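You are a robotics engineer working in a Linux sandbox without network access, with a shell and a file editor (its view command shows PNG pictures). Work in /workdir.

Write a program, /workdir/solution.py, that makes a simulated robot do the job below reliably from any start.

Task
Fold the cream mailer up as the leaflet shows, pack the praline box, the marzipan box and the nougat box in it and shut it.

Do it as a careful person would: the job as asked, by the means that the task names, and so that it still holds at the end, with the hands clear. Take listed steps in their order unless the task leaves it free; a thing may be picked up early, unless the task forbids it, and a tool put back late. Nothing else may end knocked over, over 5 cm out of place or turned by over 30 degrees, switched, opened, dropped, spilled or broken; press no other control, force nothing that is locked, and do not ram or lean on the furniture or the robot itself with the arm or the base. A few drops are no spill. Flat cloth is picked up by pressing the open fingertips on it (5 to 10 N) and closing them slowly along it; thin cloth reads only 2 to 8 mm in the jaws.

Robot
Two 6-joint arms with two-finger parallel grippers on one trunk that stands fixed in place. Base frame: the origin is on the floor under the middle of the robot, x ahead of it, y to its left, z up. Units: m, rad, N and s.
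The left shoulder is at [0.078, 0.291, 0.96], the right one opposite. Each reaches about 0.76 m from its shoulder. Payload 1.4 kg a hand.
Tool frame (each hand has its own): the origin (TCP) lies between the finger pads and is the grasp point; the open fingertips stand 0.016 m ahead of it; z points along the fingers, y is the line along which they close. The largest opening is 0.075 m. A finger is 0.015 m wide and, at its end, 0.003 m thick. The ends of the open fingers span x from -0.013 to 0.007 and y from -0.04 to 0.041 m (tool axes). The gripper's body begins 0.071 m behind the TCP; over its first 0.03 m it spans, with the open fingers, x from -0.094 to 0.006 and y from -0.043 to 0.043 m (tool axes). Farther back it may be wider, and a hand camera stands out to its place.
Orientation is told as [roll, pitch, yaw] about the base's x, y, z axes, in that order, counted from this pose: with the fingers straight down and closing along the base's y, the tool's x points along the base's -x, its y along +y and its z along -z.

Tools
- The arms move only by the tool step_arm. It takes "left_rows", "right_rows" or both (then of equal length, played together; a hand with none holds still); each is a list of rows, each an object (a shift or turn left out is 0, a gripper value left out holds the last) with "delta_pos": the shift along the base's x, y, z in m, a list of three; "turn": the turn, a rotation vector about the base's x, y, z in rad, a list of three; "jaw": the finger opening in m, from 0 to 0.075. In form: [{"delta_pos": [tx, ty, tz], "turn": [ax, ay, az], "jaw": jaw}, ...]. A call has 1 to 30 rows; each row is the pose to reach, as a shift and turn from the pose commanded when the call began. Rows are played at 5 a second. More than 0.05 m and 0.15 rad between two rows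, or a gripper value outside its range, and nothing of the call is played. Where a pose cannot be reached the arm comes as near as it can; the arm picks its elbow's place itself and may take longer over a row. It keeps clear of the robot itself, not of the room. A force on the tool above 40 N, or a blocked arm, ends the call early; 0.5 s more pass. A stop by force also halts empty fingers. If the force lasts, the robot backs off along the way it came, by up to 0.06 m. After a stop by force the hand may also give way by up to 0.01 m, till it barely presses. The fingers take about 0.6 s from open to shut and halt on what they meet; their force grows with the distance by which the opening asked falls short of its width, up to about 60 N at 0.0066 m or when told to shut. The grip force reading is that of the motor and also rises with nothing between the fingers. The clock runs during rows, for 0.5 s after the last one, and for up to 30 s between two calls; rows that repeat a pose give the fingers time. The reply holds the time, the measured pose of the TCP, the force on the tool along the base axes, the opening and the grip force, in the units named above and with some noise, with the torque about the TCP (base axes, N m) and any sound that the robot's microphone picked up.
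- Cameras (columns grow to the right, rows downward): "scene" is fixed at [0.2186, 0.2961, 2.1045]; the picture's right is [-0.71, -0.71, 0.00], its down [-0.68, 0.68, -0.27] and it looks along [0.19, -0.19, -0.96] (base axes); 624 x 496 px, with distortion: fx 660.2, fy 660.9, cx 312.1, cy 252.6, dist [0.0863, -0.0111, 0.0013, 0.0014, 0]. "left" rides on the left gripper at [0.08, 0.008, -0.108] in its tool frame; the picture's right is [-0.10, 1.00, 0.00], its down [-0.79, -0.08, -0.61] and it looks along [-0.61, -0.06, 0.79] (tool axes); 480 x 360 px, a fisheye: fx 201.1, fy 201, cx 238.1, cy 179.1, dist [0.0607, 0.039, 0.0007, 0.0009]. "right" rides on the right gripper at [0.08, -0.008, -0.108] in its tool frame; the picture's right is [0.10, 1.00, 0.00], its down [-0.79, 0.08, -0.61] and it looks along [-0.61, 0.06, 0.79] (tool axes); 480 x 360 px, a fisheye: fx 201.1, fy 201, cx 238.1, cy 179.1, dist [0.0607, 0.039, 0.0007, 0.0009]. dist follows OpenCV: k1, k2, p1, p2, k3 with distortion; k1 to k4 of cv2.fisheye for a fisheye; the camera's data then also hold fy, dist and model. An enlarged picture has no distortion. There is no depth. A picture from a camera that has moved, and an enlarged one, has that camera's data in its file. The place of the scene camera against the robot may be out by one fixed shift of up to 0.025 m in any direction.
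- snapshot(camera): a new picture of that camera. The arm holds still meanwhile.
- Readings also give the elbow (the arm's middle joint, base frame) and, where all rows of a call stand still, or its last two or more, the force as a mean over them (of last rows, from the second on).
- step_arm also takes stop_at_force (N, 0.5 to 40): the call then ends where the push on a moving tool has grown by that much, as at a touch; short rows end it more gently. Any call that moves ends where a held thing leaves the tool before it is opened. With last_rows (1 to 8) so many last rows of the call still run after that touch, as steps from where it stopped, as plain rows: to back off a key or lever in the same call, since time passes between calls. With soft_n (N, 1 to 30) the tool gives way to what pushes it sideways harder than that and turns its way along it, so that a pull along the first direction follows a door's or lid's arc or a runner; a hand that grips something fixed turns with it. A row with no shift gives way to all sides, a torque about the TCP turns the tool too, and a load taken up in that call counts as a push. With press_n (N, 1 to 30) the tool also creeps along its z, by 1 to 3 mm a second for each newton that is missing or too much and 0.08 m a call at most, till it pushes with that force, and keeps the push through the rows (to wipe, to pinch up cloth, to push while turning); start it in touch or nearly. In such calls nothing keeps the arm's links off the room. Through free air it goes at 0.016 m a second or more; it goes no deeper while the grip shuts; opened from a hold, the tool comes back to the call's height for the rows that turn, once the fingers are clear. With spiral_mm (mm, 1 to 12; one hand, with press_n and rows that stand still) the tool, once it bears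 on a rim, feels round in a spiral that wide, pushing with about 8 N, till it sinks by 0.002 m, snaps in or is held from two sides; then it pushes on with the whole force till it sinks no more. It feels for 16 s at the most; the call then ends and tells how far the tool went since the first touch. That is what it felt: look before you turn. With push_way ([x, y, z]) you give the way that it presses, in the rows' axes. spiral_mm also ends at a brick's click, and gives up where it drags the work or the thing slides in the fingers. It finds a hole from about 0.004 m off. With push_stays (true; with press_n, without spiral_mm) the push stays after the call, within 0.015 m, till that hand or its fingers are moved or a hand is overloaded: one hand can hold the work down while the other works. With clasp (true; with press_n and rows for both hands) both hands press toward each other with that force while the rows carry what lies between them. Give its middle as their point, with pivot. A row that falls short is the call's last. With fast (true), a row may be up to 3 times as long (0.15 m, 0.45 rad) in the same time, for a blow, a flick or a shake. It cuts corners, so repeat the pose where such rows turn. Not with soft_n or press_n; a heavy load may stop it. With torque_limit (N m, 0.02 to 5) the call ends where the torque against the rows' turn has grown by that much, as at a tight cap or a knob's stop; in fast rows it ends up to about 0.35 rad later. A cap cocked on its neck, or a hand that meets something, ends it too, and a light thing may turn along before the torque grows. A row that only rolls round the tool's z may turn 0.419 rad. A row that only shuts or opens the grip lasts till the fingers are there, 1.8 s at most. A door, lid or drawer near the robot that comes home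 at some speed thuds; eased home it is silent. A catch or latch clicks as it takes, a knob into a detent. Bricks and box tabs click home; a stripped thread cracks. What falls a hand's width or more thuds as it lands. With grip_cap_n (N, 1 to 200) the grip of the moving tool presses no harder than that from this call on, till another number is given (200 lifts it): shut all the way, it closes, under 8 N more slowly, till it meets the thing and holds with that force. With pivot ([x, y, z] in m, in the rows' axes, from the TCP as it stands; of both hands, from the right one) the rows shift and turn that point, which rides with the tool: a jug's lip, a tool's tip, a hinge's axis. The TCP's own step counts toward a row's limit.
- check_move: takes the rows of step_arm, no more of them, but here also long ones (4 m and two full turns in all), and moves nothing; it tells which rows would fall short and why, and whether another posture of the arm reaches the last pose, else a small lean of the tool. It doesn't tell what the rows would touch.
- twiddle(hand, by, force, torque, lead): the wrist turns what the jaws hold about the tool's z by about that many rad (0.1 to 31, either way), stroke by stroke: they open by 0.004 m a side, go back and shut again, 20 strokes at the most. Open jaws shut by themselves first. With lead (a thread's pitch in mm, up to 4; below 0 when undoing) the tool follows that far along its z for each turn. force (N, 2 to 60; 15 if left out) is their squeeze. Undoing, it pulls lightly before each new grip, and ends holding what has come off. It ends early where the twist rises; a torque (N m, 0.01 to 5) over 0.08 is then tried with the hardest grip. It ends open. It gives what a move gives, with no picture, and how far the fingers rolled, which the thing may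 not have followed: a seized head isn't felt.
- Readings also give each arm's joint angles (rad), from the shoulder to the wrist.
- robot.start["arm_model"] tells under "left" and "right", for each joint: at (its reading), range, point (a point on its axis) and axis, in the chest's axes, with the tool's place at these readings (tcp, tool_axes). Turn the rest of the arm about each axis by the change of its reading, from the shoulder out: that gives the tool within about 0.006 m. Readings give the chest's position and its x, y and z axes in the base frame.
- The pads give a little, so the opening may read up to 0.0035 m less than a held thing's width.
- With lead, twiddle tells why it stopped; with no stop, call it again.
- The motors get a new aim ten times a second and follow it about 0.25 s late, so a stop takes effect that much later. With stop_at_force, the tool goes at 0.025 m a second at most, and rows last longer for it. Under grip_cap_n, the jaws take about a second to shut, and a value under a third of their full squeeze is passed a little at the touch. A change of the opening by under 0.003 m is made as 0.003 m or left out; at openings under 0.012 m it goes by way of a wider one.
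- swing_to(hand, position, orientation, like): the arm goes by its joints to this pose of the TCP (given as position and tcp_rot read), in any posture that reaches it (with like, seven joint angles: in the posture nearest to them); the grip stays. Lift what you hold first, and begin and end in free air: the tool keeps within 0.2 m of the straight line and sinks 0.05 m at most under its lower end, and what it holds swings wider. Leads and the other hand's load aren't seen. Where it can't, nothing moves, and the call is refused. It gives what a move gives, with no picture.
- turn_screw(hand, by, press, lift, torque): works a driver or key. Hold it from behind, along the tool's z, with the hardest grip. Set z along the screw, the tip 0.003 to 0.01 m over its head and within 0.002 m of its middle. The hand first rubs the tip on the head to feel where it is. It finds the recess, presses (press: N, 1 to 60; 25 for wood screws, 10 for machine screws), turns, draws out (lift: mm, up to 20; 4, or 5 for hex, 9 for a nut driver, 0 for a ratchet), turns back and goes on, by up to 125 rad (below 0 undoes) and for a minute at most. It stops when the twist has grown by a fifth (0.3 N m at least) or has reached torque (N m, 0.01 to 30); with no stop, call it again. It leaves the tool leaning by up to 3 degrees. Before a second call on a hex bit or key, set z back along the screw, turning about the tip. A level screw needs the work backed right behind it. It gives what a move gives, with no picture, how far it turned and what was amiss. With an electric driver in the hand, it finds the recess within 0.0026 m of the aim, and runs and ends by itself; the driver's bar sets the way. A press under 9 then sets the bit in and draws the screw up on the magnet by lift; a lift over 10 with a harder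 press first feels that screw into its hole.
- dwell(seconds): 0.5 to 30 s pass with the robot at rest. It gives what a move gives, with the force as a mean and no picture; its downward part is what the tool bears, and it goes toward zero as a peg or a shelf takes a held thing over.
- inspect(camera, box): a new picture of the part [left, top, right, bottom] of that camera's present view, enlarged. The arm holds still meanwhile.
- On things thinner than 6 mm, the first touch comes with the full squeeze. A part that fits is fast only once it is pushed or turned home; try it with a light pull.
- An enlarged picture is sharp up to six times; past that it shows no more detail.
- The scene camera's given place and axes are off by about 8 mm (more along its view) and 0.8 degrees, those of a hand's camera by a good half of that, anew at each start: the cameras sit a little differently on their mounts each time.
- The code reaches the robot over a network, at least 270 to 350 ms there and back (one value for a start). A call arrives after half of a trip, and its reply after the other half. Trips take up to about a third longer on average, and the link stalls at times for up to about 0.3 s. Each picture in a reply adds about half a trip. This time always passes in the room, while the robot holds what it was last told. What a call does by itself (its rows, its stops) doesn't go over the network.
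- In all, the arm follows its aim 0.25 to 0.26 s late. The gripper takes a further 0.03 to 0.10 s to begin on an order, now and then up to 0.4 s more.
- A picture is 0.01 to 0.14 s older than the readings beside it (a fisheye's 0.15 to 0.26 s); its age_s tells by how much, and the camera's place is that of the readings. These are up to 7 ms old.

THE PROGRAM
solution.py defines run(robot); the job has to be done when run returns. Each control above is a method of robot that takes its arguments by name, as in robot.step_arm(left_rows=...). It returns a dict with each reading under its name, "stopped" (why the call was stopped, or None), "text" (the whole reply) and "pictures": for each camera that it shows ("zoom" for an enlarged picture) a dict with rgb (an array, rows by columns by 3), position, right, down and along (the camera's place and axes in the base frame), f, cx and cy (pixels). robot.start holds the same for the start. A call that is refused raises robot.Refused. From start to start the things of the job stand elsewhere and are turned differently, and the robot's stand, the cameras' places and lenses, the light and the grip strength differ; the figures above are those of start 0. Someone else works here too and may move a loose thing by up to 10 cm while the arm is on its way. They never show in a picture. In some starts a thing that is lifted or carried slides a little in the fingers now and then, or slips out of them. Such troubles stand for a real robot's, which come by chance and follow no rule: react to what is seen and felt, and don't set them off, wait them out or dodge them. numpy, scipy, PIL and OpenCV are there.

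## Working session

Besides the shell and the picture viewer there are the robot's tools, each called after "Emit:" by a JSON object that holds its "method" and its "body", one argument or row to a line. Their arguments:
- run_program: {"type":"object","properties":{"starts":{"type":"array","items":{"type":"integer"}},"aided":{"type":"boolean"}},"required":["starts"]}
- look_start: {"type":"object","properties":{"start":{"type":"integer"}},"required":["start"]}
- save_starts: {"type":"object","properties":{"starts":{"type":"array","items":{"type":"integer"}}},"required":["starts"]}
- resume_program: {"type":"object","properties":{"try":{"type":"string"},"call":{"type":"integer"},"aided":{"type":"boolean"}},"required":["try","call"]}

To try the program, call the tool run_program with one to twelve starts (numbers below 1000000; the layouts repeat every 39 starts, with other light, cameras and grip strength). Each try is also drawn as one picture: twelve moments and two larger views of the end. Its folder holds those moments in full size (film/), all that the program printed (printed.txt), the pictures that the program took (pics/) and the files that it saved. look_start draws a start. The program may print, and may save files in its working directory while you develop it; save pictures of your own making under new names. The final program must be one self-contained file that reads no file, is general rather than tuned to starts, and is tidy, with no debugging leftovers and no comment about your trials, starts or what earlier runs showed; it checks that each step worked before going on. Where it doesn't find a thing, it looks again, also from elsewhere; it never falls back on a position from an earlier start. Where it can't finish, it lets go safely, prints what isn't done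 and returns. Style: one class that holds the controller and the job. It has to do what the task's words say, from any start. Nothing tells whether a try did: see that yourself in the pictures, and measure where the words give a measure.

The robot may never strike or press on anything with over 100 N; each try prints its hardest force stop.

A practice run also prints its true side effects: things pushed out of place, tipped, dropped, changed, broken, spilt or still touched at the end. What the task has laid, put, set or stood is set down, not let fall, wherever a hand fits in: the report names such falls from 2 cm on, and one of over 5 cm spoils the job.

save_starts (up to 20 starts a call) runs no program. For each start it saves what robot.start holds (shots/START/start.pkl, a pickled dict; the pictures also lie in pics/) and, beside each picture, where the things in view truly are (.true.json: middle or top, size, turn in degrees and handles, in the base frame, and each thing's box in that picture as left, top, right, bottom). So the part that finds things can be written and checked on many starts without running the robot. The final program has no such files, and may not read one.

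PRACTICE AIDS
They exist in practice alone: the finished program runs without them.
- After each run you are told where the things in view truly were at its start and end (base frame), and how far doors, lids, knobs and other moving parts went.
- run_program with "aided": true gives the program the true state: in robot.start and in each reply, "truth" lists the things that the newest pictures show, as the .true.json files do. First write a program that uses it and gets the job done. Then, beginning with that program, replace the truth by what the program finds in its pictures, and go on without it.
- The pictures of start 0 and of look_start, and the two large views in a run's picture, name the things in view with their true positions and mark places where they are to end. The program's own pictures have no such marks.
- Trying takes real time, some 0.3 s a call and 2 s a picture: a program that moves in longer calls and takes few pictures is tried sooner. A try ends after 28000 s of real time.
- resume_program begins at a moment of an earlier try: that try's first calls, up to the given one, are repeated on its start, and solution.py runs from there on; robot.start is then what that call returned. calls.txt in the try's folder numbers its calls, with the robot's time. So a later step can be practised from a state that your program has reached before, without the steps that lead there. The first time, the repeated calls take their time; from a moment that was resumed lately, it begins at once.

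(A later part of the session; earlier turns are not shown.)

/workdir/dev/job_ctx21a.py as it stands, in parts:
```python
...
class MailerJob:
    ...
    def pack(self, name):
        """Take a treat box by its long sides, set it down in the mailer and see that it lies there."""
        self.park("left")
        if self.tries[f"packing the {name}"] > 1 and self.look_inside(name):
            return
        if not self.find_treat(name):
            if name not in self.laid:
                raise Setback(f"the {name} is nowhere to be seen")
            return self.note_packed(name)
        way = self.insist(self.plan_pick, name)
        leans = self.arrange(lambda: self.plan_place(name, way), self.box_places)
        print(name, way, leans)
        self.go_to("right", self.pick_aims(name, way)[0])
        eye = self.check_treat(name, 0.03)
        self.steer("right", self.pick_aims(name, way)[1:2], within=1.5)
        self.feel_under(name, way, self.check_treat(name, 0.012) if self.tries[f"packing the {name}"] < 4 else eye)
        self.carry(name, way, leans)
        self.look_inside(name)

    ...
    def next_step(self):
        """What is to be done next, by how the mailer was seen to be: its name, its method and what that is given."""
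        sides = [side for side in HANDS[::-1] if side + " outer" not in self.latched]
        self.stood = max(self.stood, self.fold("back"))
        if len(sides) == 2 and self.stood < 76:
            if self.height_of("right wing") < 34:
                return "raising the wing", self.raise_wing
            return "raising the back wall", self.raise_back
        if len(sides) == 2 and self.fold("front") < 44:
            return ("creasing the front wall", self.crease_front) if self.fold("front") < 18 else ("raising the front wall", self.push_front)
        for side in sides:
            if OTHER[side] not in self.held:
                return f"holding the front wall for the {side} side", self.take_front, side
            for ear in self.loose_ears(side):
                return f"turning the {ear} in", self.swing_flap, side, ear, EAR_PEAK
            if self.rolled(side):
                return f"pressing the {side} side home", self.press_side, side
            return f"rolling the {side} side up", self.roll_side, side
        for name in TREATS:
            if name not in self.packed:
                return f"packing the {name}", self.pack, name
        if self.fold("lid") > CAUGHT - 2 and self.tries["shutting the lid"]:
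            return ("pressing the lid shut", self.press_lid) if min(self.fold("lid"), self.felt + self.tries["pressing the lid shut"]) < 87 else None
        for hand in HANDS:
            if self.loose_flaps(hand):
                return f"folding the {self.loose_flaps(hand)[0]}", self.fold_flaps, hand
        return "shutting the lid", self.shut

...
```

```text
truly, parts that move: cream mailer front wall turns from 90 (shut) to 0 (open) degrees: 0 at the start, 0 to 1.3 on the way, 1 at the end; cream mailer right front ear turns from 90 (shut) to 0 (open) degrees: -0 at the start, -0 to 0.1 on the way, 0.1 at the end; cream mailer right outer wall turns from 90 (shut) to 0 (open) degrees: -0 at the start, -0.2 to 0.1 on the way, 0.1 at the end; cream mailer left front ear turns from 90 (shut) to 0 (open) degrees: -0 at the start, -0 to 0.4 on the way, 0.4 at the end; cream mailer right wall top turns from 90 (shut) to 0 (open) degrees: 0 at the start, 0 to 0 on the way, -0 at the end; cream mailer right inner wall turns from 90 (shut) to 0 (open) degrees: 0 at the start, 0 to 0 on the way, 0 at the end; cream mailer left outer wall turns from 90 (shut) to 0 (open) degrees: -0 at the start, -0 to 0.8 on the way, 0.1 at the end; cream mailer back wall turns from 90 (shut) to 0 (open) degrees: -0 at the start, -0 to 97 on the way, 31.6 at the end

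start 11: the program ran to its end; ended at 1579 s after 536 calls; force stops 0; side effects: none; picture: runs/070_start11/film.png
truly, at the start (base frame, m): cream mailer middle [0.437, 0.21, 0.721], turned -94.0 degrees; praline box middle [0.402, -0.178, 0.739], turned -16.0 degrees; cream mailer inside top [0.441, 0.21, 0.723], turned -94.0 degrees; marzipan box middle [0.477, -0.199, 0.738], turned -16.0 degrees; nougat box middle [0.552, -0.22, 0.738], turned -16.0 degrees; cream mailer right front ear middle [0.345, 0.108, 0.721], turned to -0.0 degrees (shut 90.0, open 0.0); treats board middle [0.477, -0.199, 0.725], turned -16.0 degrees; cream mailer front wall middle [0.352, 0.217, 0.721], turned to 0.0 degrees (shut 90.0, open 0.0); cream mailer right outer wall middle [0.428, 0.091, 0.721], turned to -0.0 degrees (shut 90.0, open 0.0); cream mailer right inner wall middle [0.423, 0.022, 0.721], turned to 0.0 degrees (shut 90.0, open 0.0); cream mailer right wall top middle [0.425, 0.056, 0.721], turned to 0.0 degrees (shut 90.0, open 0.0); cream mailer left front ear middle [0.362, 0.325, 0.721], turned to -0.0 degrees (shut 90.0, open 0.0); cream mailer right back ear middle [0.513, 0.096, 0.721], turned to 0.0 degrees (shut 90.0, open 0.0); cream mailer back wall middle [0.523, 0.204, 0.721], turned to -0.0 degrees (shut 90.0, open 0.0); cream mailer left outer wall middle [0.446, 0.33, 0.721], turned to -0.0 degrees (shut 90.0, open 0.0); cream mailer left wall top middle [0.449, 0.365, 0.721], turned to 0.0 degrees (shut 90.0, open 0.0)
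truly, at the end (base frame, m): cream mailer left wall top middle [0.413, 0.204, 0.785], turned to 81.1 degrees (shut 90.0, open 0.0); cream mailer right wall top middle [0.412, 0.033, 0.784], turned to 92.0 degrees (shut 90.0, open 0.0); cream mailer left lid wing middle [0.414, 0.195, 0.759], turned to 91.9 degrees (shut 90.0, open 0.0); cream mailer right lid wing middle [0.413, 0.043, 0.759], turned to 94.4 degrees (shut 90.0, open 0.0); cream mailer right outer wall middle [0.412, 0.03, 0.753], turned to 89.6 degrees (shut 90.0, open 0.0); cream mailer left outer wall middle [0.413, 0.207, 0.753], turned to 89.6 degrees (shut 90.0, open 0.0); cream mailer left inner wall middle [0.413, 0.2, 0.755], turned to 98.1 degrees (shut 90.0, open 0.0); cream mailer right inner wall middle [0.412, 0.037, 0.753], turned to 87.3 degrees (shut 90.0, open 0.0); cream mailer lid middle [0.413, 0.118, 0.782], turned to 91.3 degrees (shut 90.0, open 0.0); cream mailer front wall middle [0.358, 0.119, 0.753], turned to 89.2 degrees (shut 90.0, open 0.0); cream mailer back wall middle [0.466, 0.118, 0.753], turned to 91.2 degrees (shut 90.0, open 0.0); treats board middle [0.477, -0.199, 0.725], turned -16.0 degrees
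truly, parts that move: cream mailer right front ear turns from 90 (shut) to 0 (open) degrees: -0 at the start, -0 to 157 on the way, 89.5 at the end; cream mailer front wall turns from 90 (shut) to 0 (open) degrees: 0 at the start, 0 to 109.5 on the way, 89.2 at the end; cream mailer right outer wall turns from 90 (shut) to 0 (open) degrees: -0 at the start, -0 to 90.4 on the way, 89.6 at the end; cream mailer right inner wall turns from 90 (shut) to 0 (open) degrees: 0 at the start, 0 to 104.6 on the way, 87.3 at the end; cream mailer right wall top turns from 90 (shut) to 0 (open) degrees: 0 at the start, 0 to 98 on the way, 92 at the end; cream mailer left front ear turns from 90 (shut) to 0 (open) degrees: -0 at the start, -0 to 157.7 on the way, 89.5 at the end; cream mailer right back ear turns from 90 (shut) to 0 (open) degrees: 0 at the start, -70.1 to 167.8 on the way, 89.5 at the end; cream mailer back wall turns from 90 (shut) to 0 (open) degrees: -0 at the start, -0 to 158.5 on the way, 91.2 at the end

start 13: the program ran to its end; ended at 448 s after 168 calls; force stops 1, the hardest at 40 N; side effects: none; picture: runs/070_start13/film.png
truly, at the start (base frame, m): cream mailer middle [0.336, 0.145, 0.721], turned -99.0 degrees; praline box middle [0.359, -0.316, 0.739], turned 59.0 degrees; cream mailer inside top [0.34, 0.144, 0.723], turned -99.0 degrees; marzipan box middle [0.399, -0.249, 0.738], turned 59.0 degrees; nougat box middle [0.44, -0.182, 0.738], turned 59.0 degrees; cream mailer right outer wall middle [0.317, 0.027, 0.721], turned to -0.0 degrees (shut 90.0, open 0.0); treats board middle [0.399, -0.249, 0.725], turned 59.0 degrees; cream mailer right wall top middle [0.311, -0.008, 0.721], turned to 0.0 degrees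 (shut 90.0, open 0.0); cream mailer right back ear middle [0.401, 0.024, 0.721], turned to 0.0 degrees (shut 90.0, open 0.0); cream mailer right front ear middle [0.235, 0.052, 0.721], turned to -0.0 degrees (shut 90.0, open 0.0); cream mailer back wall middle [0.421, 0.131, 0.721], turned to -0.0 degrees (shut 90.0, open 0.0); cream mailer front wall middle [0.252, 0.159, 0.721], turned to 0.0 degrees (shut 90.0, open 0.0); cream mailer right inner wall middle [0.305, -0.041, 0.721], turned to 0.0 degrees (shut 90.0, open 0.0); cream mailer right lid wing middle [0.487, 0.019, 0.721], turned to 0.0 degrees (shut 90.0, open 0.0); cream mailer lid middle [0.503, 0.117, 0.721], turned to -0.0 degrees (shut 90.0, open 0.0); cream mailer left outer wall middle [0.356, 0.264, 0.721], turned to -0.0 degrees (shut 90.0, open 0.0)
truly, at the end (base frame, m): cream mailer middle [0.318, 0.201, 0.721], turned -119.0 degrees; praline box middle [0.359, -0.316, 0.739], turned 59.0 degrees; cream mailer inside top [0.322, 0.199, 0.723], turned -119.0 degrees; marzipan box middle [0.399, -0.249, 0.738], turned 59.0 degrees; nougat box middle [0.44, -0.182, 0.738], turned 59.0 degrees; cream mailer right lid wing middle [0.404, 0.041, 0.783], turned to 17.5 degrees (shut 90.0, open 0.0); cream mailer right back ear middle [0.336, 0.067, 0.736], turned to 0.0 degrees (shut 90.0, open 0.0); cream mailer left front ear middle [0.297, 0.337, 0.722], turned to 1.0 degrees (shut 90.0, open 0.0); cream mailer right wall top middle [0.244, 0.066, 0.722], turned to 0.1 degrees (shut 90.0, open 0.0); cream mailer right inner wall middle [0.227, 0.036, 0.722], turned to -0.0 degrees (shut 90.0, open 0.0); cream mailer right outer wall middle [0.26, 0.096, 0.722], turned to 0.0 degrees (shut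 90.0, open 0.0); cream mailer left outer wall middle [0.376, 0.306, 0.722], turned to 0.0 degrees (shut 90.0, open 0.0); cream mailer left wall top middle [0.393, 0.337, 0.722], turned to -0.1 degrees (shut 90.0, open 0.0); cream mailer left inner wall middle [0.41, 0.367, 0.722], turned to 0.1 degrees (shut 90.0, open 0.0); cream mailer front wall middle [0.244, 0.243, 0.722], turned to 1.0 degrees (shut 90.0, open 0.0); cream mailer lid middle [0.454, 0.126, 0.777], turned to -0.8 degrees (shut 90.0, open 0.0)
truly, parts that move: cream mailer right outer wall turns from 90 (shut) to 0 (open) degrees: -0 at the start, -0 to 0.8 on the way, 0 at the end; cream mailer right wall top turns from 90 (shut) to 0 (open) degrees: 0 at the start, 0 to 0.2 on the way, 0.1 at the end; cream mailer right back ear turns from 90 (shut) to 0 (open) degrees: 0 at the start, 0 to 0 on the way, 0 at the end; cream mailer right front ear turns from 90 (shut) to 0 (open) degrees: -0 at the start, -0 to 0.6 on the way, 0.5 at the end; cream mailer back wall turns from 90 (shut) to 0 (open) degrees: -0 at the start, -0 to 92.1 on the way, 29.2 at the end; cream mailer front wall turns from 90 (shut) to 0 (open) degrees: 0 at the start, 0 to 2.8 on the way, 1 at the end; cream mailer right inner wall turns from 90 (shut) to 0 (open) degrees: 0 at the start, 0 to 0 on the way, -0 at the end; cream mailer right lid wing turns from 90 (shut) to 0 (open) degrees: 0 at the start, 0 to 93.6 on the way, 17.5 at the end

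start 14: the program ran to its end; ended at 1362 s after 458 calls; force stops 0; side effects: none; picture: runs/070_start14/film.png
truly, at the start (base frame, m): cream mailer middle [0.388, 0.213, 0.721], turned -70.0 degrees; praline box middle [0.477, -0.11, 0.739], turned -150.0 degrees; cream mailer inside top [0.391, 0.214, 0.723], turned -70.0 degrees; marzipan box middle [0.41, -0.149, 0.738], turned -150.0 degrees; nougat box middle [0.342, -0.189, 0.738], turned -150.0 degrees; cream mailer front wall middle [0.308, 0.184, 0.721], turned to 0.0 degrees (shut 90.0, open 0.0); cream mailer left front ear middle [0.272, 0.286, 0.721], turned to -0.0 degrees (shut 90.0, open 0.0); cream mailer left outer wall middle [0.347, 0.326, 0.721], turned to -0.0 degrees (shut 90.0, open 0.0); cream mailer right front ear middle [0.346, 0.082, 0.721], turned to -0.0 degrees (shut 90.0, open 0.0); cream mailer back wall middle [0.468, 0.242, 0.721], turned to -0.0 degrees (shut 90.0, open 0.0); cream mailer right outer wall middle [0.429, 0.1, 0.721], turned to -0.0 degrees (shut 90.0, open 0.0); cream mailer left wall top middle [0.335, 0.358, 0.721], turned to 0.0 degrees (shut 90.0, open 0.0); cream mailer left back ear middle [0.43, 0.344, 0.721], turned to 0.0 degrees (shut 90.0, open 0.0); cream mailer right wall top middle [0.441, 0.067, 0.721], turned to 0.0 degrees (shut 90.0, open 0.0); cream mailer right back ear middle [0.504, 0.139, 0.721], turned to 0.0 degrees (shut 90.0, open 0.0); cream mailer left inner wall middle [0.323, 0.39, 0.721], turned to 0.0 degrees (shut 90.0, open 0.0)
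truly, at the end (base frame, m): cream mailer left wall top middle [0.378, 0.181, 0.785], turned to 81.1 degrees (shut 90.0, open 0.0); cream mailer right wall top middle [0.379, 0.011, 0.785], turned to 82.1 degrees (shut 90.0, open 0.0); cream mailer left lid wing middle [0.379, 0.173, 0.759], turned to 89.1 degrees (shut 90.0, open 0.0); cream mailer left outer wall middle [0.378, 0.184, 0.753], turned to 89.6 degrees (shut 90.0, open 0.0); cream mailer left inner wall middle [0.378, 0.177, 0.755], turned to 98.2 degrees (shut 90.0, open 0.0); cream mailer right lid wing middle [0.38, 0.018, 0.759], turned to 89.2 degrees (shut 90.0, open 0.0); cream mailer right outer wall middle [0.379, 0.007, 0.753], turned to 89.6 degrees (shut 90.0, open 0.0); cream mailer right inner wall middle [0.379, 0.014, 0.754], turned to 97.1 degrees (shut 90.0, open 0.0); cream mailer lid middle [0.379, 0.096, 0.782], turned to 91.3 degrees (shut 90.0, open 0.0); treats board middle [0.41, -0.149, 0.725], turned -150.0 degrees; cream mailer front wall middle [0.324, 0.095, 0.753], turned to 89.2 degrees (shut 90.0, open 0.0); cream mailer back wall middle [0.432, 0.096, 0.753], turned to 91.2 degrees (shut 90.0, open 0.0)
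truly, parts that move: cream mailer front wall turns from 90 (shut) to 0 (open) degrees: 0 at the start, 0 to 111.3 on the way, 89.2 at the end; cream mailer left front ear turns from 90 (shut) to 0 (open) degrees: -0 at the start, -0 to 156.6 on the way, 89.5 at the end; cream mailer left outer wall turns from 90 (shut) to 0 (open) degrees: -0 at the start, -0 to 90.4 on the way, 89.6 at the end; cream mailer right front ear turns from 90 (shut) to 0 (open) degrees: -0 at the start, -0 to 160.1 on the way, 89.5 at the end; cream mailer back wall turns from 90 (shut) to 0 (open) degrees: -0 at the start, -0 to 158.6 on the way, 91.2 at the end; cream mailer right outer wall turns from 90 (shut) to 0 (open) degrees: -0 at the start, -0 to 90.4 on the way, 89.6 at the end; cream mailer left wall top turns from 90 (shut) to 0 (open) degrees: 0 at the start, -0.1 to 98.1 on the way, 81.1 at the end; cream mailer left back ear turns from 90 (shut) to 0 (open) degrees: 0 at the start, -70.3 to 160.1 on the way, 89.5 at the end

start 16: the program ran to its end; ended at 1420 s after 499 calls; force stops 0; side effects: none; picture: runs/070_start16/film.png
truly, at the start (base frame, m): cream mailer middle [0.434, 0.056, 0.721], turned -74.0 degrees; praline box middle [0.531, -0.222, 0.739], turned -43.0 degrees; cream mailer inside top [0.438, 0.057, 0.723], turned -74.0 degrees; marzipan box middle [0.588, -0.275, 0.738], turned -43.0 degrees; nougat box middle [0.645, -0.329, 0.738], turned -43.0 degrees; cream mailer left front ear middle [0.324, 0.138, 0.721], turned to -0.0 degrees (shut 90.0, open 0.0); cream mailer front wall middle [0.352, 0.033, 0.721], turned to 0.0 degrees (shut 90.0, open 0.0); cream mailer left outer wall middle [0.402, 0.171, 0.721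], turned to -0.0 degrees (shut 90.0, open 0.0); cream mailer left wall top middle [0.393, 0.205, 0.721], turned to 0.0 degrees (shut 90.0, open 0.0); cream mailer left inner wall middle [0.384, 0.238, 0.721], turned to 0.0 degrees (shut 90.0, open 0.0); cream mailer right front ear middle [0.382, -0.072, 0.721], turned to -0.0 degrees (shut 90.0, open 0.0); cream mailer left back ear middle [0.486, 0.183, 0.721], turned to 0.0 degrees (shut 90.0, open 0.0); cream mailer back wall middle [0.517, 0.079, 0.721], turned to -0.0 degrees (shut 90.0, open 0.0); cream mailer right outer wall middle [0.466, -0.06, 0.721], turned to -0.0 degrees (shut 90.0, open 0.0); cream mailer right wall top middle [0.476, -0.094, 0.721], turned to 0.0 degrees (shut 90.0, open 0.0); cream mailer right back ear middle [0.544, -0.027, 0.721], turned to 0.0 degrees (shut 90.0, open 0.0)
truly, at the end (base frame, m): cream mailer left wall top middle [0.412, 0.198, 0.785], turned to 81.0 degrees (shut 90.0, open 0.0); cream mailer right wall top middle [0.416, 0.027, 0.785], turned to 81.8 degrees (shut 90.0, open 0.0); cream mailer left lid wing middle [0.414, 0.19, 0.759], turned to 89.1 degrees (shut 90.0, open 0.0); cream mailer left outer wall middle [0.412, 0.201, 0.753], turned to 89.6 degrees (shut 90.0, open 0.0); cream mailer right lid wing middle [0.417, 0.035, 0.759], turned to 89.1 degrees (shut 90.0, open 0.0); cream mailer left inner wall middle [0.413, 0.194, 0.755], turned to 98.3 degrees (shut 90.0, open 0.0); cream mailer right outer wall middle [0.416, 0.024, 0.753], turned to 89.6 degrees (shut 90.0, open 0.0); cream mailer right inner wall middle [0.416, 0.031, 0.755], turned to 97.5 degrees (shut 90.0, open 0.0); cream mailer lid middle [0.415, 0.113, 0.782], turned to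 91.4 degrees (shut 90.0, open 0.0); cream mailer front wall middle [0.36, 0.111, 0.753], turned to 89.2 degrees (shut 90.0, open 0.0); cream mailer back wall middle [0.468, 0.114, 0.753], turned to 91.2 degrees (shut 90.0, open 0.0); treats board middle [0.587, -0.275, 0.725], turned -43.0 degrees
truly, parts that move: cream mailer left front ear turns from 90 (shut) to 0 (open) degrees: -0 at the start, -0 to 163.5 on the way, 89.5 at the end; cream mailer front wall turns from 90 (shut) to 0 (open) degrees: 0 at the start, 0 to 110.4 on the way, 89.2 at the end; cream mailer left outer wall turns from 90 (shut) to 0 (open) degrees: -0 at the start, -0 to 90.4 on the way, 89.6 at the end; cream mailer left wall top turns from 90 (shut) to 0 (open) degrees: 0 at the start, -0.1 to 98.1 on the way, 81 at the end; cream mailer left inner wall turns from 90 (shut) to 0 (open) degrees: 0 at the start, 0 to 109.2 on the way, 98.3 at the end; cream mailer right front ear turns from 90 (shut) to 0 (open) degrees: -0 at the start, -0 to 156.9 on the way, 89.5 at the end; cream mailer left back ear turns from 90 (shut) to 0 (open) degrees: 0 at the start, -40.7 to 162.7 on the way, 89.5 at the end; cream mailer back wall turns from 90 (shut) to 0 (open) degrees: -0 at the start, -0 to 158.8 on the way, 91.2 at the end

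start 24: the program ran to its end; ended at 1673 s after 567 calls; force stops 0; side effects: none; picture: runs/070_start24/film.png
truly, at the start (base frame, m): cream mailer middle [0.495, 0.314, 0.721], turned 42.0 degrees; praline box middle [0.555, -0.127, 0.739], turned -143.0 degrees; cream mailer inside top [0.492, 0.316, 0.723], turned 42.0 degrees; marzipan box middle [0.492, -0.174, 0.738], turned -143.0 degrees; nougat box middle [0.43, -0.22, 0.738], turned -143.0 degrees; cream mailer left inner wall middle [0.355, 0.186, 0.721], turned to 0.0 degrees (shut 90.0, open 0.0); cream mailer left wall top middle [0.38, 0.209, 0.721], turned to 0.0 degrees (shut 90.0, open 0.0); cream mailer left outer wall middle [0.406, 0.233, 0.721], turned to -0.0 degrees (shut 90.0, open 0.0); cream mailer left back ear middle [0.357, 0.302, 0.721], turned to 0.0 degrees (shut 90.0, open 0.0); cream mailer left front ear middle [0.471, 0.178, 0.721], turned to -0.0 degrees (shut 90.0, open 0.0); cream mailer left lid wing middle [0.306, 0.371, 0.721], turned to 0.0 degrees (shut 90.0, open 0.0); cream mailer back wall middle [0.437, 0.377, 0.721], turned to -0.0 degrees (shut 90.0, open 0.0); cream mailer front wall middle [0.552, 0.251, 0.721], turned to 0.0 degrees (shut 90.0, open 0.0); cream mailer lid middle [0.38, 0.439, 0.721], turned to -0.0 degrees (shut 90.0, open 0.0); cream mailer tuck flap middle [0.326, 0.498, 0.721], turned to -0.0 degrees (shut 90.0, open 0.0); cream mailer right back ear middle [0.518, 0.449, 0.721], turned to 0.0 degrees (shut 90.0, open 0.0)
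truly, at the end (base frame, m): cream mailer right wall top middle [0.399, 0.024, 0.785], turned to 81.9 degrees (shut 90.0, open 0.0); cream mailer left wall top middle [0.407, 0.194, 0.785], turned to 80.7 degrees (shut 90.0, open 0.0); cream mailer right lid wing middle [0.401, 0.032, 0.759], turned to 90.1 degrees (shut 90.0, open 0.0); cream mailer right outer wall middle [0.399, 0.021, 0.753], turned to 89.6 degrees (shut 90.0, open 0.0); cream mailer left lid wing middle [0.408, 0.186, 0.759], turned to 89.5 degrees (shut 90.0, open 0.0); cream mailer right inner wall middle [0.399, 0.028, 0.754], turned to 97.4 degrees (shut 90.0, open 0.0); cream mailer left outer wall middle [0.407, 0.197, 0.753], turned to 89.6 degrees (shut 90.0, open 0.0); cream mailer left inner wall middle [0.407, 0.19, 0.755], turned to 98.5 degrees (shut 90.0, open 0.0); cream mailer lid middle [0.403, 0.109, 0.782], turned to 91.4 degrees (shut 90.0, open 0.0); cream mailer front wall middle [0.349, 0.112, 0.753], turned to 89.2 degrees (shut 90.0, open 0.0); cream mailer tuck flap middle [0.352, 0.111, 0.752], turned to 88.2 degrees (shut 90.0, open 0.0); treats board middle [0.492, -0.174, 0.725], turned -143.0 degrees
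truly, parts that move: cream mailer left inner wall turns from 90 (shut) to 0 (open) degrees: 0 at the start, 0 to 107.7 on the way, 98.5 at the end; cream mailer left wall top turns from 90 (shut) to 0 (open) degrees: 0 at the start, -0.1 to 98.2 on the way, 80.7 at the end; cream mailer left outer wall turns from 90 (shut) to 0 (open) degrees: -0 at the start, -0 to 90.4 on the way, 89.6 at the end; cream mailer left back ear turns from 90 (shut) to 0 (open) degrees: 0 at the start, -38.7 to 157.6 on the way, 89.5 at the end; cream mailer left front ear turns from 90 (shut) to 0 (open) degrees: -0 at the start, -0 to 156 on the way, 89.5 at the end; cream mailer left lid wing turns from 90 (shut) to 0 (open) degrees: 0 at the start, 0 to 164.4 on the way, 89.5 at the end; cream mailer back wall turns from 90 (shut) to 0 (open) degrees: -0 at the start, -0 to 157.9 on the way, 91.2 at the end; cream mailer front wall turns from 90 (shut) to 0 (open) degrees: 0 at the start, 0 to 111 on the way, 89.2 at the end

start 28: the program ran to its end; ended at 1313 s after 461 calls; force stops 0; side effects: none; picture: runs/070_start28/film.png
truly, at the start (base frame, m): cream mailer middle [0.397, 0.241, 0.721], turned -155.0 degrees; praline box middle [0.45, -0.134, 0.739], turned -177.0 degrees; cream mailer inside top [0.399, 0.237, 0.723], turned -155.0 degrees; marzipan box middle [0.372, -0.138, 0.738], turned -177.0 degrees; nougat box middle [0.294, -0.142, 0.738], turned -177.0 degrees; cream mailer right back ear middle [0.334, 0.119, 0.721], turned to 0.0 degrees (shut 90.0, open 0.0); cream mailer right outer wall middle [0.288, 0.19, 0.721], turned to -0.0 degrees (shut 90.0, open 0.0); cream mailer back wall middle [0.433, 0.163, 0.721],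 turned to -0.0 degrees (shut 90.0, open 0.0); cream mailer right wall top middle [0.257, 0.175, 0.721], turned to 0.0 degrees (shut 90.0, open 0.0); treats board middle [0.372, -0.138, 0.725], turned -177.0 degrees; cream mailer right inner wall middle [0.226, 0.161, 0.721], turned to 0.0 degrees (shut 90.0, open 0.0); cream mailer right front ear middle [0.263, 0.271, 0.721], turned to -0.0 degrees (shut 90.0, open 0.0); cream mailer right lid wing middle [0.378, 0.045, 0.721], turned to 0.0 degrees (shut 90.0, open 0.0); cream mailer front wall middle [0.361, 0.318, 0.721], turned to 0.0 degrees (shut 90.0, open 0.0); cream mailer lid middle [0.469, 0.087, 0.721], turned to -0.0 degrees (shut 90.0, open 0.0); cream mailer left back ear middle [0.531, 0.21, 0.721], turned to 0.0 degrees (shut 90.0, open 0.0)
truly, at the end (base frame, m): cream mailer left wall top middle [0.378, 0.179, 0.785], turned to 81.6 degrees (shut 90.0, open 0.0); cream mailer right wall top middle [0.375, 0.009, 0.785], turned to 82.1 degrees (shut 90.0, open 0.0); cream mailer left lid wing middle [0.379, 0.169, 0.759], turned to 94.5 degrees (shut 90.0, open 0.0); cream mailer left outer wall middle [0.379, 0.182, 0.753], turned to 89.6 degrees (shut 90.0, open 0.0); cream mailer right lid wing middle [0.377, 0.016, 0.759], turned to 89.1 degrees (shut 90.0, open 0.0); cream mailer right outer wall middle [0.375, 0.005, 0.753], turned to 89.6 degrees (shut 90.0, open 0.0); cream mailer left inner wall middle [0.378, 0.175, 0.755], turned to 97.7 degrees (shut 90.0, open 0.0); cream mailer right inner wall middle [0.375, 0.012, 0.754], turned to 97.2 degrees (shut 90.0, open 0.0); cream mailer lid middle [0.377, 0.094, 0.782], turned to 91.4 degrees (shut 90.0, open 0.0); treats board middle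 [0.372, -0.138, 0.725], turned -177.0 degrees; cream mailer front wall middle [0.323, 0.095, 0.753], turned to 89.2 degrees (shut 90.0, open 0.0); cream mailer tuck flap middle [0.326, 0.095, 0.752], turned to 88.2 degrees (shut 90.0, open 0.0); cream mailer back wall middle [0.43, 0.093, 0.753], turned to 91.2 degrees (shut 90.0, open 0.0)
truly, parts that move: cream mailer right back ear turns from 90 (shut) to 0 (open) degrees: 0 at the start, -68.7 to 165.2 on the way, 89.6 at the end; cream mailer right outer wall turns from 90 (shut) to 0 (open) degrees: -0 at the start, -0 to 90.4 on the way, 89.6 at the end; cream mailer back wall turns from 90 (shut) to 0 (open) degrees: -0 at the start, -0 to 158.1 on the way, 91.2 at the end; cream mailer right wall top turns from 90 (shut) to 0 (open) degrees: 0 at the start, 0 to 98.8 on the way, 82.1 at the end; cream mailer right inner wall turns from 90 (shut) to 0 (open) degrees: 0 at the start, 0 to 108.9 on the way, 97.2 at the end; cream mailer right front ear turns from 90 (shut) to 0 (open) degrees: -0 at the start, -0 to 157 on the way, 89.5 at the end; cream mailer right lid wing turns from 90 (shut) to 0 (open) degrees: 0 at the start, -17.3 to 158.8 on the way, 89.1 at the end; cream mailer front wall turns from 90 (shut) to 0 (open) degrees: 0 at the start, 0 to 112 on the way, 89.2 at the end
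```

```bash
cd /workdir; for s in 2 6 8 10 13; do echo "--- $s"; grep -n "^==\|Setback\|Not done\|CUT\|Error" runs/070_start$s/out.txt | cut -c1-190; done
```

```text
--- 2
4:== #43 95s raising the wing
17:== #101 302s raising the back wall
20:Setback in raising the back wall: the right hand cannot reach [0.5 0.1 0.8].
22:== #117 353s raising the back wall
25:Setback in raising the back wall: the right hand cannot reach [0.5 0.1 0.8].
27:== #133 404s raising the back wall
30:Setback in raising the back wall: the right hand cannot reach [0.5 0.1 0.8].
32:== #149 455s raising the back wall
35:Setback in raising the back wall: the right hand cannot reach [0.5 0.  0.8].
37:Not done: raising the back wall, and all that follows it.
--- 6
4:== #43 91s raising the wing
13:== #79 221s raising the back wall
21:Setback in raising the back wall: the mailer cannot be made out.
23:== #109 353s raising the wing
34:== #168 587s raising the back wall
36:Setback in raising the back wall: the left hand fell short.
38:== #184 625s raising the back wall
46:Setback in raising the back wall: the mailer cannot be made out.
48:== #215 757s raising the back wall
56:Setback in raising the back wall: the mailer cannot be made out.
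58:== #245 894s raising the wing
59:Setback in raising the wing: stopped in row 4 (left hand): the force on the tool passed its limit at 40 N (the readings are from after the stop); the commanded pose is now the measured on
61:== #264 958s raising the wing
72:Not done: raising the back wall, and all that follows it.
--- 8
4:== #43 88s raising the wing
13:== #78 216s raising the back wall
22:== #105 347s creasing the front wall
26:Setback in creasing the front wall: the left hand finds no spot to hold the mailer down.
28:== #129 423s creasing the front wall
34:== #150 488s creasing the front wall
35:Setback in creasing the front wall: the hands find no place where they can work on the mailer.
37:== #154 523s creasing the front wall
38:Setback in creasing the front wall: the hands find no place where they can work on the mailer.
40:Not done: creasing the front wall, and all that follows it.
--- 10
4:== #75 146s raising the wing
12:== #101 240s raising the back wall
15:Setback in raising the back wall: stopped in row 11 (left hand): the force on the tool passed its limit at 40 N (the readings are from after the stop); the commanded pose is now the measu
19:== #130 319s raising the back wall
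24:Setback in raising the back wall: the right hand does not have the right wing.
26:== #168 446s raising the back wall
29:Setback in raising the back wall: the right hand does not have the right wing.
33:== #189 498s raising the back wall
36:Setback in raising the back wall: the right hand does not have the right wing.
38:Not done: raising the back wall, and all that follows it.
--- 13
4:== #43 91s raising the wing
12:== #72 185s raising the back wall
15:Setback in raising the back wall: stopped in row 10 (left hand): the force on the tool passed its limit at 40 N (the readings are from after the stop); the commanded pose is now the measu
19:== #98 258s raising the back wall
23:Setback in raising the back wall: the right hand does not have the right wing.
25:== #127 345s raising the back wall
28:Setback in raising the back wall: the right hand does not have the right wing.
30:== #148 396s raising the back wall
33:Setback in raising the back wall: the right hand does not have the right wing.
35:Not done: raising the back wall, and all that follows it.
```

```bash
cd /workdir && for s in 1 4 11 14 16 24 28; do echo "--- $s"; grep  "^==\|Setback\|Not done\|CUT\|Error\|mailer is" runs/070_start$s/out.txt | sed 's/^== //' | cut -c1-110 | awk '{printf "%s | ", $0} END {print ""}' | sed 's/turning the //g; s/holding the front wall/hold/g; s/packing the //g' | cut -c1-1500; done; cat dev/t.sh
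```

```text
--- 1
#45 94s raising the wing | #81 229s raising the back wall | #109 371s creasing the front wall | #131 443s raising the front wall | #148 503s hold for the right side | #157 535s right front ear in | #167 568s right back ear in | #183 611s rolling the right side up | #204 684s pressing the right side home | #209 696s hold for the left side | #219 723s left front ear in | #230 755s left back ear in | #244 796s rolling the left side up | #256 841s pressing the left side home | #261 853s praline box | #295 931s marzipan box | #330 1008s nougat box | #360 1080s folding the tuck | #400 1195s folding the right wing | #426 1267s shutting the lid | #457 1370s pressing the lid shut | #467 1427s pressing the lid shut | The mailer is folded, packed and shut. | 
--- 4
#55 106s raising the wing | #90 234s raising the back wall | #119 377s creasing the front wall | Setback in creasing the front wall: the left hand finds no spot to hold the mailer down. | #137 422s creasing the front wall | #158 501s raising the front wall | #177 562s hold for the right side | #189 599s right front ear in | #202 634s right front ear in | #211 660s right back ear in | #230 707s right back ear in | #242 736s rolling the right side up | #266 813s pressing the right side home | #271 824s hold for the left side | #281 850s left front ear in | #293 882s left back ear in | #308 922s rolling the left side up | #320 968s pressing the left side home | #325 979s praline box | #360 1058s marzipan box | #397 1134s nougat box | #431 1205s folding the tuck | #470 1311s folding the right wing | #496 1385s shutting the lid | The mailer is folded, packed and shut. | 
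--- 11
#57 123s raising the wing | #95 253s raising the back wall | #124 395s raising the front wall | #142 456s hold for the right side | #163 541s right front ear in | #173 571s right back ear in | Setback in right back ear in: the mailer is not where it was. | #188 614s hold for the right side | Setback in hold for the right side: the left hand fell short. | #204 675s hold for the right side | #225 752s right back ear in | #249 806s rolling the right side up | #273 884s pressing the right side home | #279 906s pressing the right side home | #284 916s hold for the left side | #293 942s left front ear in | #304 975s left back ear in | #319 1016s rolling the left side up | #331 1061s pressing the left side home | #336 1073s praline box | #368 1144s marzipan box | #405 1221s nougat box | #437 1293s folding the tuck | #479 1408s folding the right wing | #503 1476s shutting the lid | The mailer is folded, packed and shut. | 
--- 14
#43 91s raising the wing | #78 220s raising the back wall | #107 363s raising the front wall | #124 424s hold for the right side | #145 508s right front ear in | #155 539s right back ear in | #175 587s rolling the right side up | #199 666s pressing the right side home | #204 677s hold for the left side | #214 706s left front ear in | #225 738s left back ear in | #240 778s rolling the left side up | #253 824s pressing the left side home | #258 836s praline box | #288 909s marzipan box | #321 982s nougat box | #355 1056s folding the tuck | #394 1168s folding the right wing | #418 1237s shutting the lid | The mailer is folded, packed and shut. | 
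--- 16
#51 102s raising the wing | #80 201s raising the back wall | #114 356s raising the front wall | #135 421s hold for the right side | #156 503s right front ear in | #166 534s right back ear in | #188 581s rolling the right side up | #213 656s pressing the right side home | #218 667s hold for the left side | #226 688s left front ear in | #238 721s left back ear in | #251 758s rolling the left side up | #267 808s rolling the left side up | #280 851s pressing the left side home | #285 862s praline box | #321 939s marzipan box | #357 1015s nougat box | #389 1087s folding the tuck | Setback in folding the tuck: the left hand cannot reach [0.5 0.1 1. ]. | #410 1151s folding the tuck | #444 1249s folding the right wing | #469 1321s shutting the lid | The mailer is folded, packed and shut. | 
--- 24
#49 103s raising the wing | Setback in raising the wing: the left hand fell short. | #70 164s raising the wing | #135 396s raising the back wall | #164 540s raising the front wall | #182 600s hold for the right side | #206 697s right front ear in | #217 728s right back ear in | Setback in right back ear in: the right hand cannot reach [0.5 0.  0.8]. | #230 765s hold for the right side | #253 849s right back ear in | #273 896s rolling the right side up | #294 966s pressing the right side home | #299 977s hold for the left side | #308 1004s left front ear in | #318 1034s left back ear in | #332 1073s rolling the left side up | #347 1121s pressing the left side home | #352 1132s praline box | #390 1214s marzipan box | #422 1281s nougat box | #453 1344s folding the tuck | #493 1452s folding the right wing | #517 1520s folding the right wing | #537 1576s shutting the lid | The mailer is folded, packed and shut. | 
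--- 28
#54 110s raising the wing | #80 204s raising the back wall | #112 347s raising the front wall | #130 408s hold for the right side | #151 492s right front ear in | #161 523s right back ear in | #181 569s rolling the right side up | #207 648s pressing the right side home | #212 659s hold for the left side | #221 686s left front ear in | #232 716s left back ear in | #246 753s rolling the left side up | #259 798s pressing the left side home | #264 809s praline box | #297 882s marzipan box | #331 953s nougat box | #360 1019s folding the tuck | #395 1120s folding the right wing | #421 1190s shutting the lid | The mailer is folded, packed and shut. | 
#!/bin/bash
# t.sh START from to [width] : lines of run 068 (or $R) without latched panels
sed -n "$2,$3p" runs/${R:-068}_start$1/out.txt | sed -E 's/ (RFE|LFE|RBE|LBE|ROW|LOW|RWT|LWT|RIW|LIW|FW|BW)=?[-0-9+?]+//g; s/the commanded pose is now.*//' | cut -c1-${4:-170}
```

```bash
cd /workdir && for s in 10 13; do echo "--- $s"; sed -n 4,40p runs/070_start$s/out.txt | sed 's/the commanded pose is now.*//' | cut -c1-250; done
```

```text
--- 10
== #75 146s raising the wing
#84 lr fit96 317,201,-107 e8,-1,0
wing [ 17.2 -24.1  95.5] [ 17.  -34.   92.5] hold [-50. 181.   4.] 12.000000000000018
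#88 r fit99 317,201,-107 e10,-2,-0
#90 peak  211s r=115,182,45 e=-0,0,0 r=0 F=-0.8,0.4,-2.1 w=28   | 317,201,-107 RLW=30
#93 r fit95 317,201,-107 e9,-2,0 RLW30-2
#95 peak 92 222s r=78,181,45 e=1,-1,0 r=1 F=-2.5,0.6,-2.0 w=32   | 317,201,-107 RLW=92
#101 lr fit95 317,201,-107 e9,-0,0 RLW48-3
== #101 240s raising the back wall
back 162.0 [114.5 159.    0. ] [-0.9 -0.4  0. ] [-30. -42.   4.]
#105 r fit90 318,201,-107 e8,-3,0 RLW48+1
Setback in raising the back wall: stopped in row 11 (left hand): the force on the tool passed its limit at 40 N (the readings are from after the stop); 
#126 lr fit47 271,210,-126 e55,-12,19 BW46-46 RBE0-75 LBE0-75 RLW17+32
   sweep lid -0.9 0 -> 64 12.9
#130 lr fit47 271,210,-126 e8,-1,-0 BW46-46 RBE0-76 L1+63 RLW17+36
== #130 319s raising the back wall
#139 rl fit54 286,211,-123 e9,-1,0 BW44-44? RBE0-77 L1+66 RLW17+38
#148 lr fit56 315,206,-114 e9,-0,1 BW43-43? RBE0-76 L0+63 RLW17+38
back 162.0 [115.5 160.7   0. ] [-0.9 -0.5  0. ] [-30. -34.   4.]
#152 r fit46 317,205,-114 e8,-0,0 BW43-43 RBE0-76 LLW0+4? L0+72? RLW17+36
Setback in raising the back wall: the right hand does not have the right wing.
#168 lr fit59 318,206,-113 e9,-2,-0 BW36-36? RBE0-76 LLW0+4? L-0+65 RLW14+39
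== #168 446s raising the back wall
back 162.0 [115.5 160.7   0. ] [-0.9 -0.5  0. ] [-30. -42.   4.]
#172 r fit56 321,202,-114 e9,-0,0 BW36-36 RBE0-76 L-0+69? RLW14+39
Setback in raising the back wall: the right hand does not have the right wing.
   sweep lid -0.8 67 -> 54 13.1
   sweep right back ear 3.6 -75 -> 13 12.4
#189 lr fit61 323,204,-112 e10,-2,-0 BW35-35? RBE0+10 LLW0+5? L-0+53 RLW14+40
== #189 498s raising the back wall
back 162.0 [114.5 159.    0. ] [-0.9 -0.4  0. ] [-30. -42.   4.]
#193 r fit52 325,202,-113 e8,-0,0 BW36-36 RBE0+11 LLW0+7? L-0+58 RLW14+39
Setback in raising the back wall: the right hand does not have the right wing.
#210 lr fit64 328,204,-110 e10,-1,-1 BW32-32? RBE0+8 LLW0+6? L-0+55? RLW19+34
Not done: raising the back wall, and all that follows it.
END 551.4
--- 13
== #43 91s raising the wing
#52 rl fit95 334,200,-112 e-2,7,1
wing [ 17.2 -24.1  95.5] [ 17.  -34.   92.5] hold [-50. 181.   4.] 10.000000000000012
#56 r fit99 334,200,-112 e0,4,1
#58 peak  153s r=121,180,40 e=6,-2,-6 r=1 F=-0.5,0.0,1.1 w=28   | 334,201,-112 RLW=28
#61 r fit97 334,201,-112 e0,3,1 RLW28-2
#66 peak 92 167s r=76,182,50 e=-1,1,5 r=1 F=-2.1,0.2,-1.5 w=32   | 334,201,-112 RLW=94
#72 lr fit94 334,201,-112 e-1,6,1 RLW48-3
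== #72 185s raising the back wall
back 162.0 [114.5 159.    0. ] [-0.9 -0.4  0. ] [  0. -42.   4.]
#76 r fit92 336,198,-112 e-1,6,1 RLW48+1
Setback in raising the back wall: stopped in row 10 (left hand): the force on the tool passed its limit at 40 N (the readings are from after the stop); 
#94 lr fit50 287,213,-128 e48,-9,17 RBE0-75 BW42-42 RLW24+25 LBE0-75
   sweep lid -0.9 0 -> 59 18.2
#98 lr fit50 287,213,-128 e-2,5,1 BW42-42 RLW24+34 L1+59
== #98 258s raising the back wall
#107 rl fit58 313,206,-119 e-1,6,1 BW40-40? RLW24+33 L0+61
back 162.0 [117.  163.1   0. ] [-0.8 -0.6  0. ] [-30. -34.   4.]
#111 r fit51 315,204,-119 e-2,6,1 BW39-39 RLW24+32 L0+67
Setback in raising the back wall: the right hand does not have the right wing.
#127 lr fit61 315,204,-119 e-1,6,1 BW31-31? RLW22+34 L-1+64
== #127 345s raising the back wall
back 162.0 [117.  163.1   0. ] [-0.8 -0.6  0. ] [-30. -34.   4.]
#131 r fit58 317,203,-119 e-2,5,1 BW31-31 RLW22+34 L-1+62
Setback in raising the back wall: the right hand does not have the right wing.
#148 lr fit61 317,203,-119 e-1,5,1 BW29-29? RLW19+38 L-1+57
== #148 396s raising the back wall
back 162.0 [115.5 160.7   0. ] [-0.9 -0.5  0. ] [-30. -34.   4.]
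#152 r fit53 318,201,-119 e-2,6,1 BW30-30 RLW19+38 L-1+58
Setback in raising the back wall: the right hand does not have the right wing.
#168 lr fit62 318,201,-119 e-1,6,1 BW29-29? RLW18+41 L-1+54
Not done: raising the back wall, and all that follows it.
END 446.7
```

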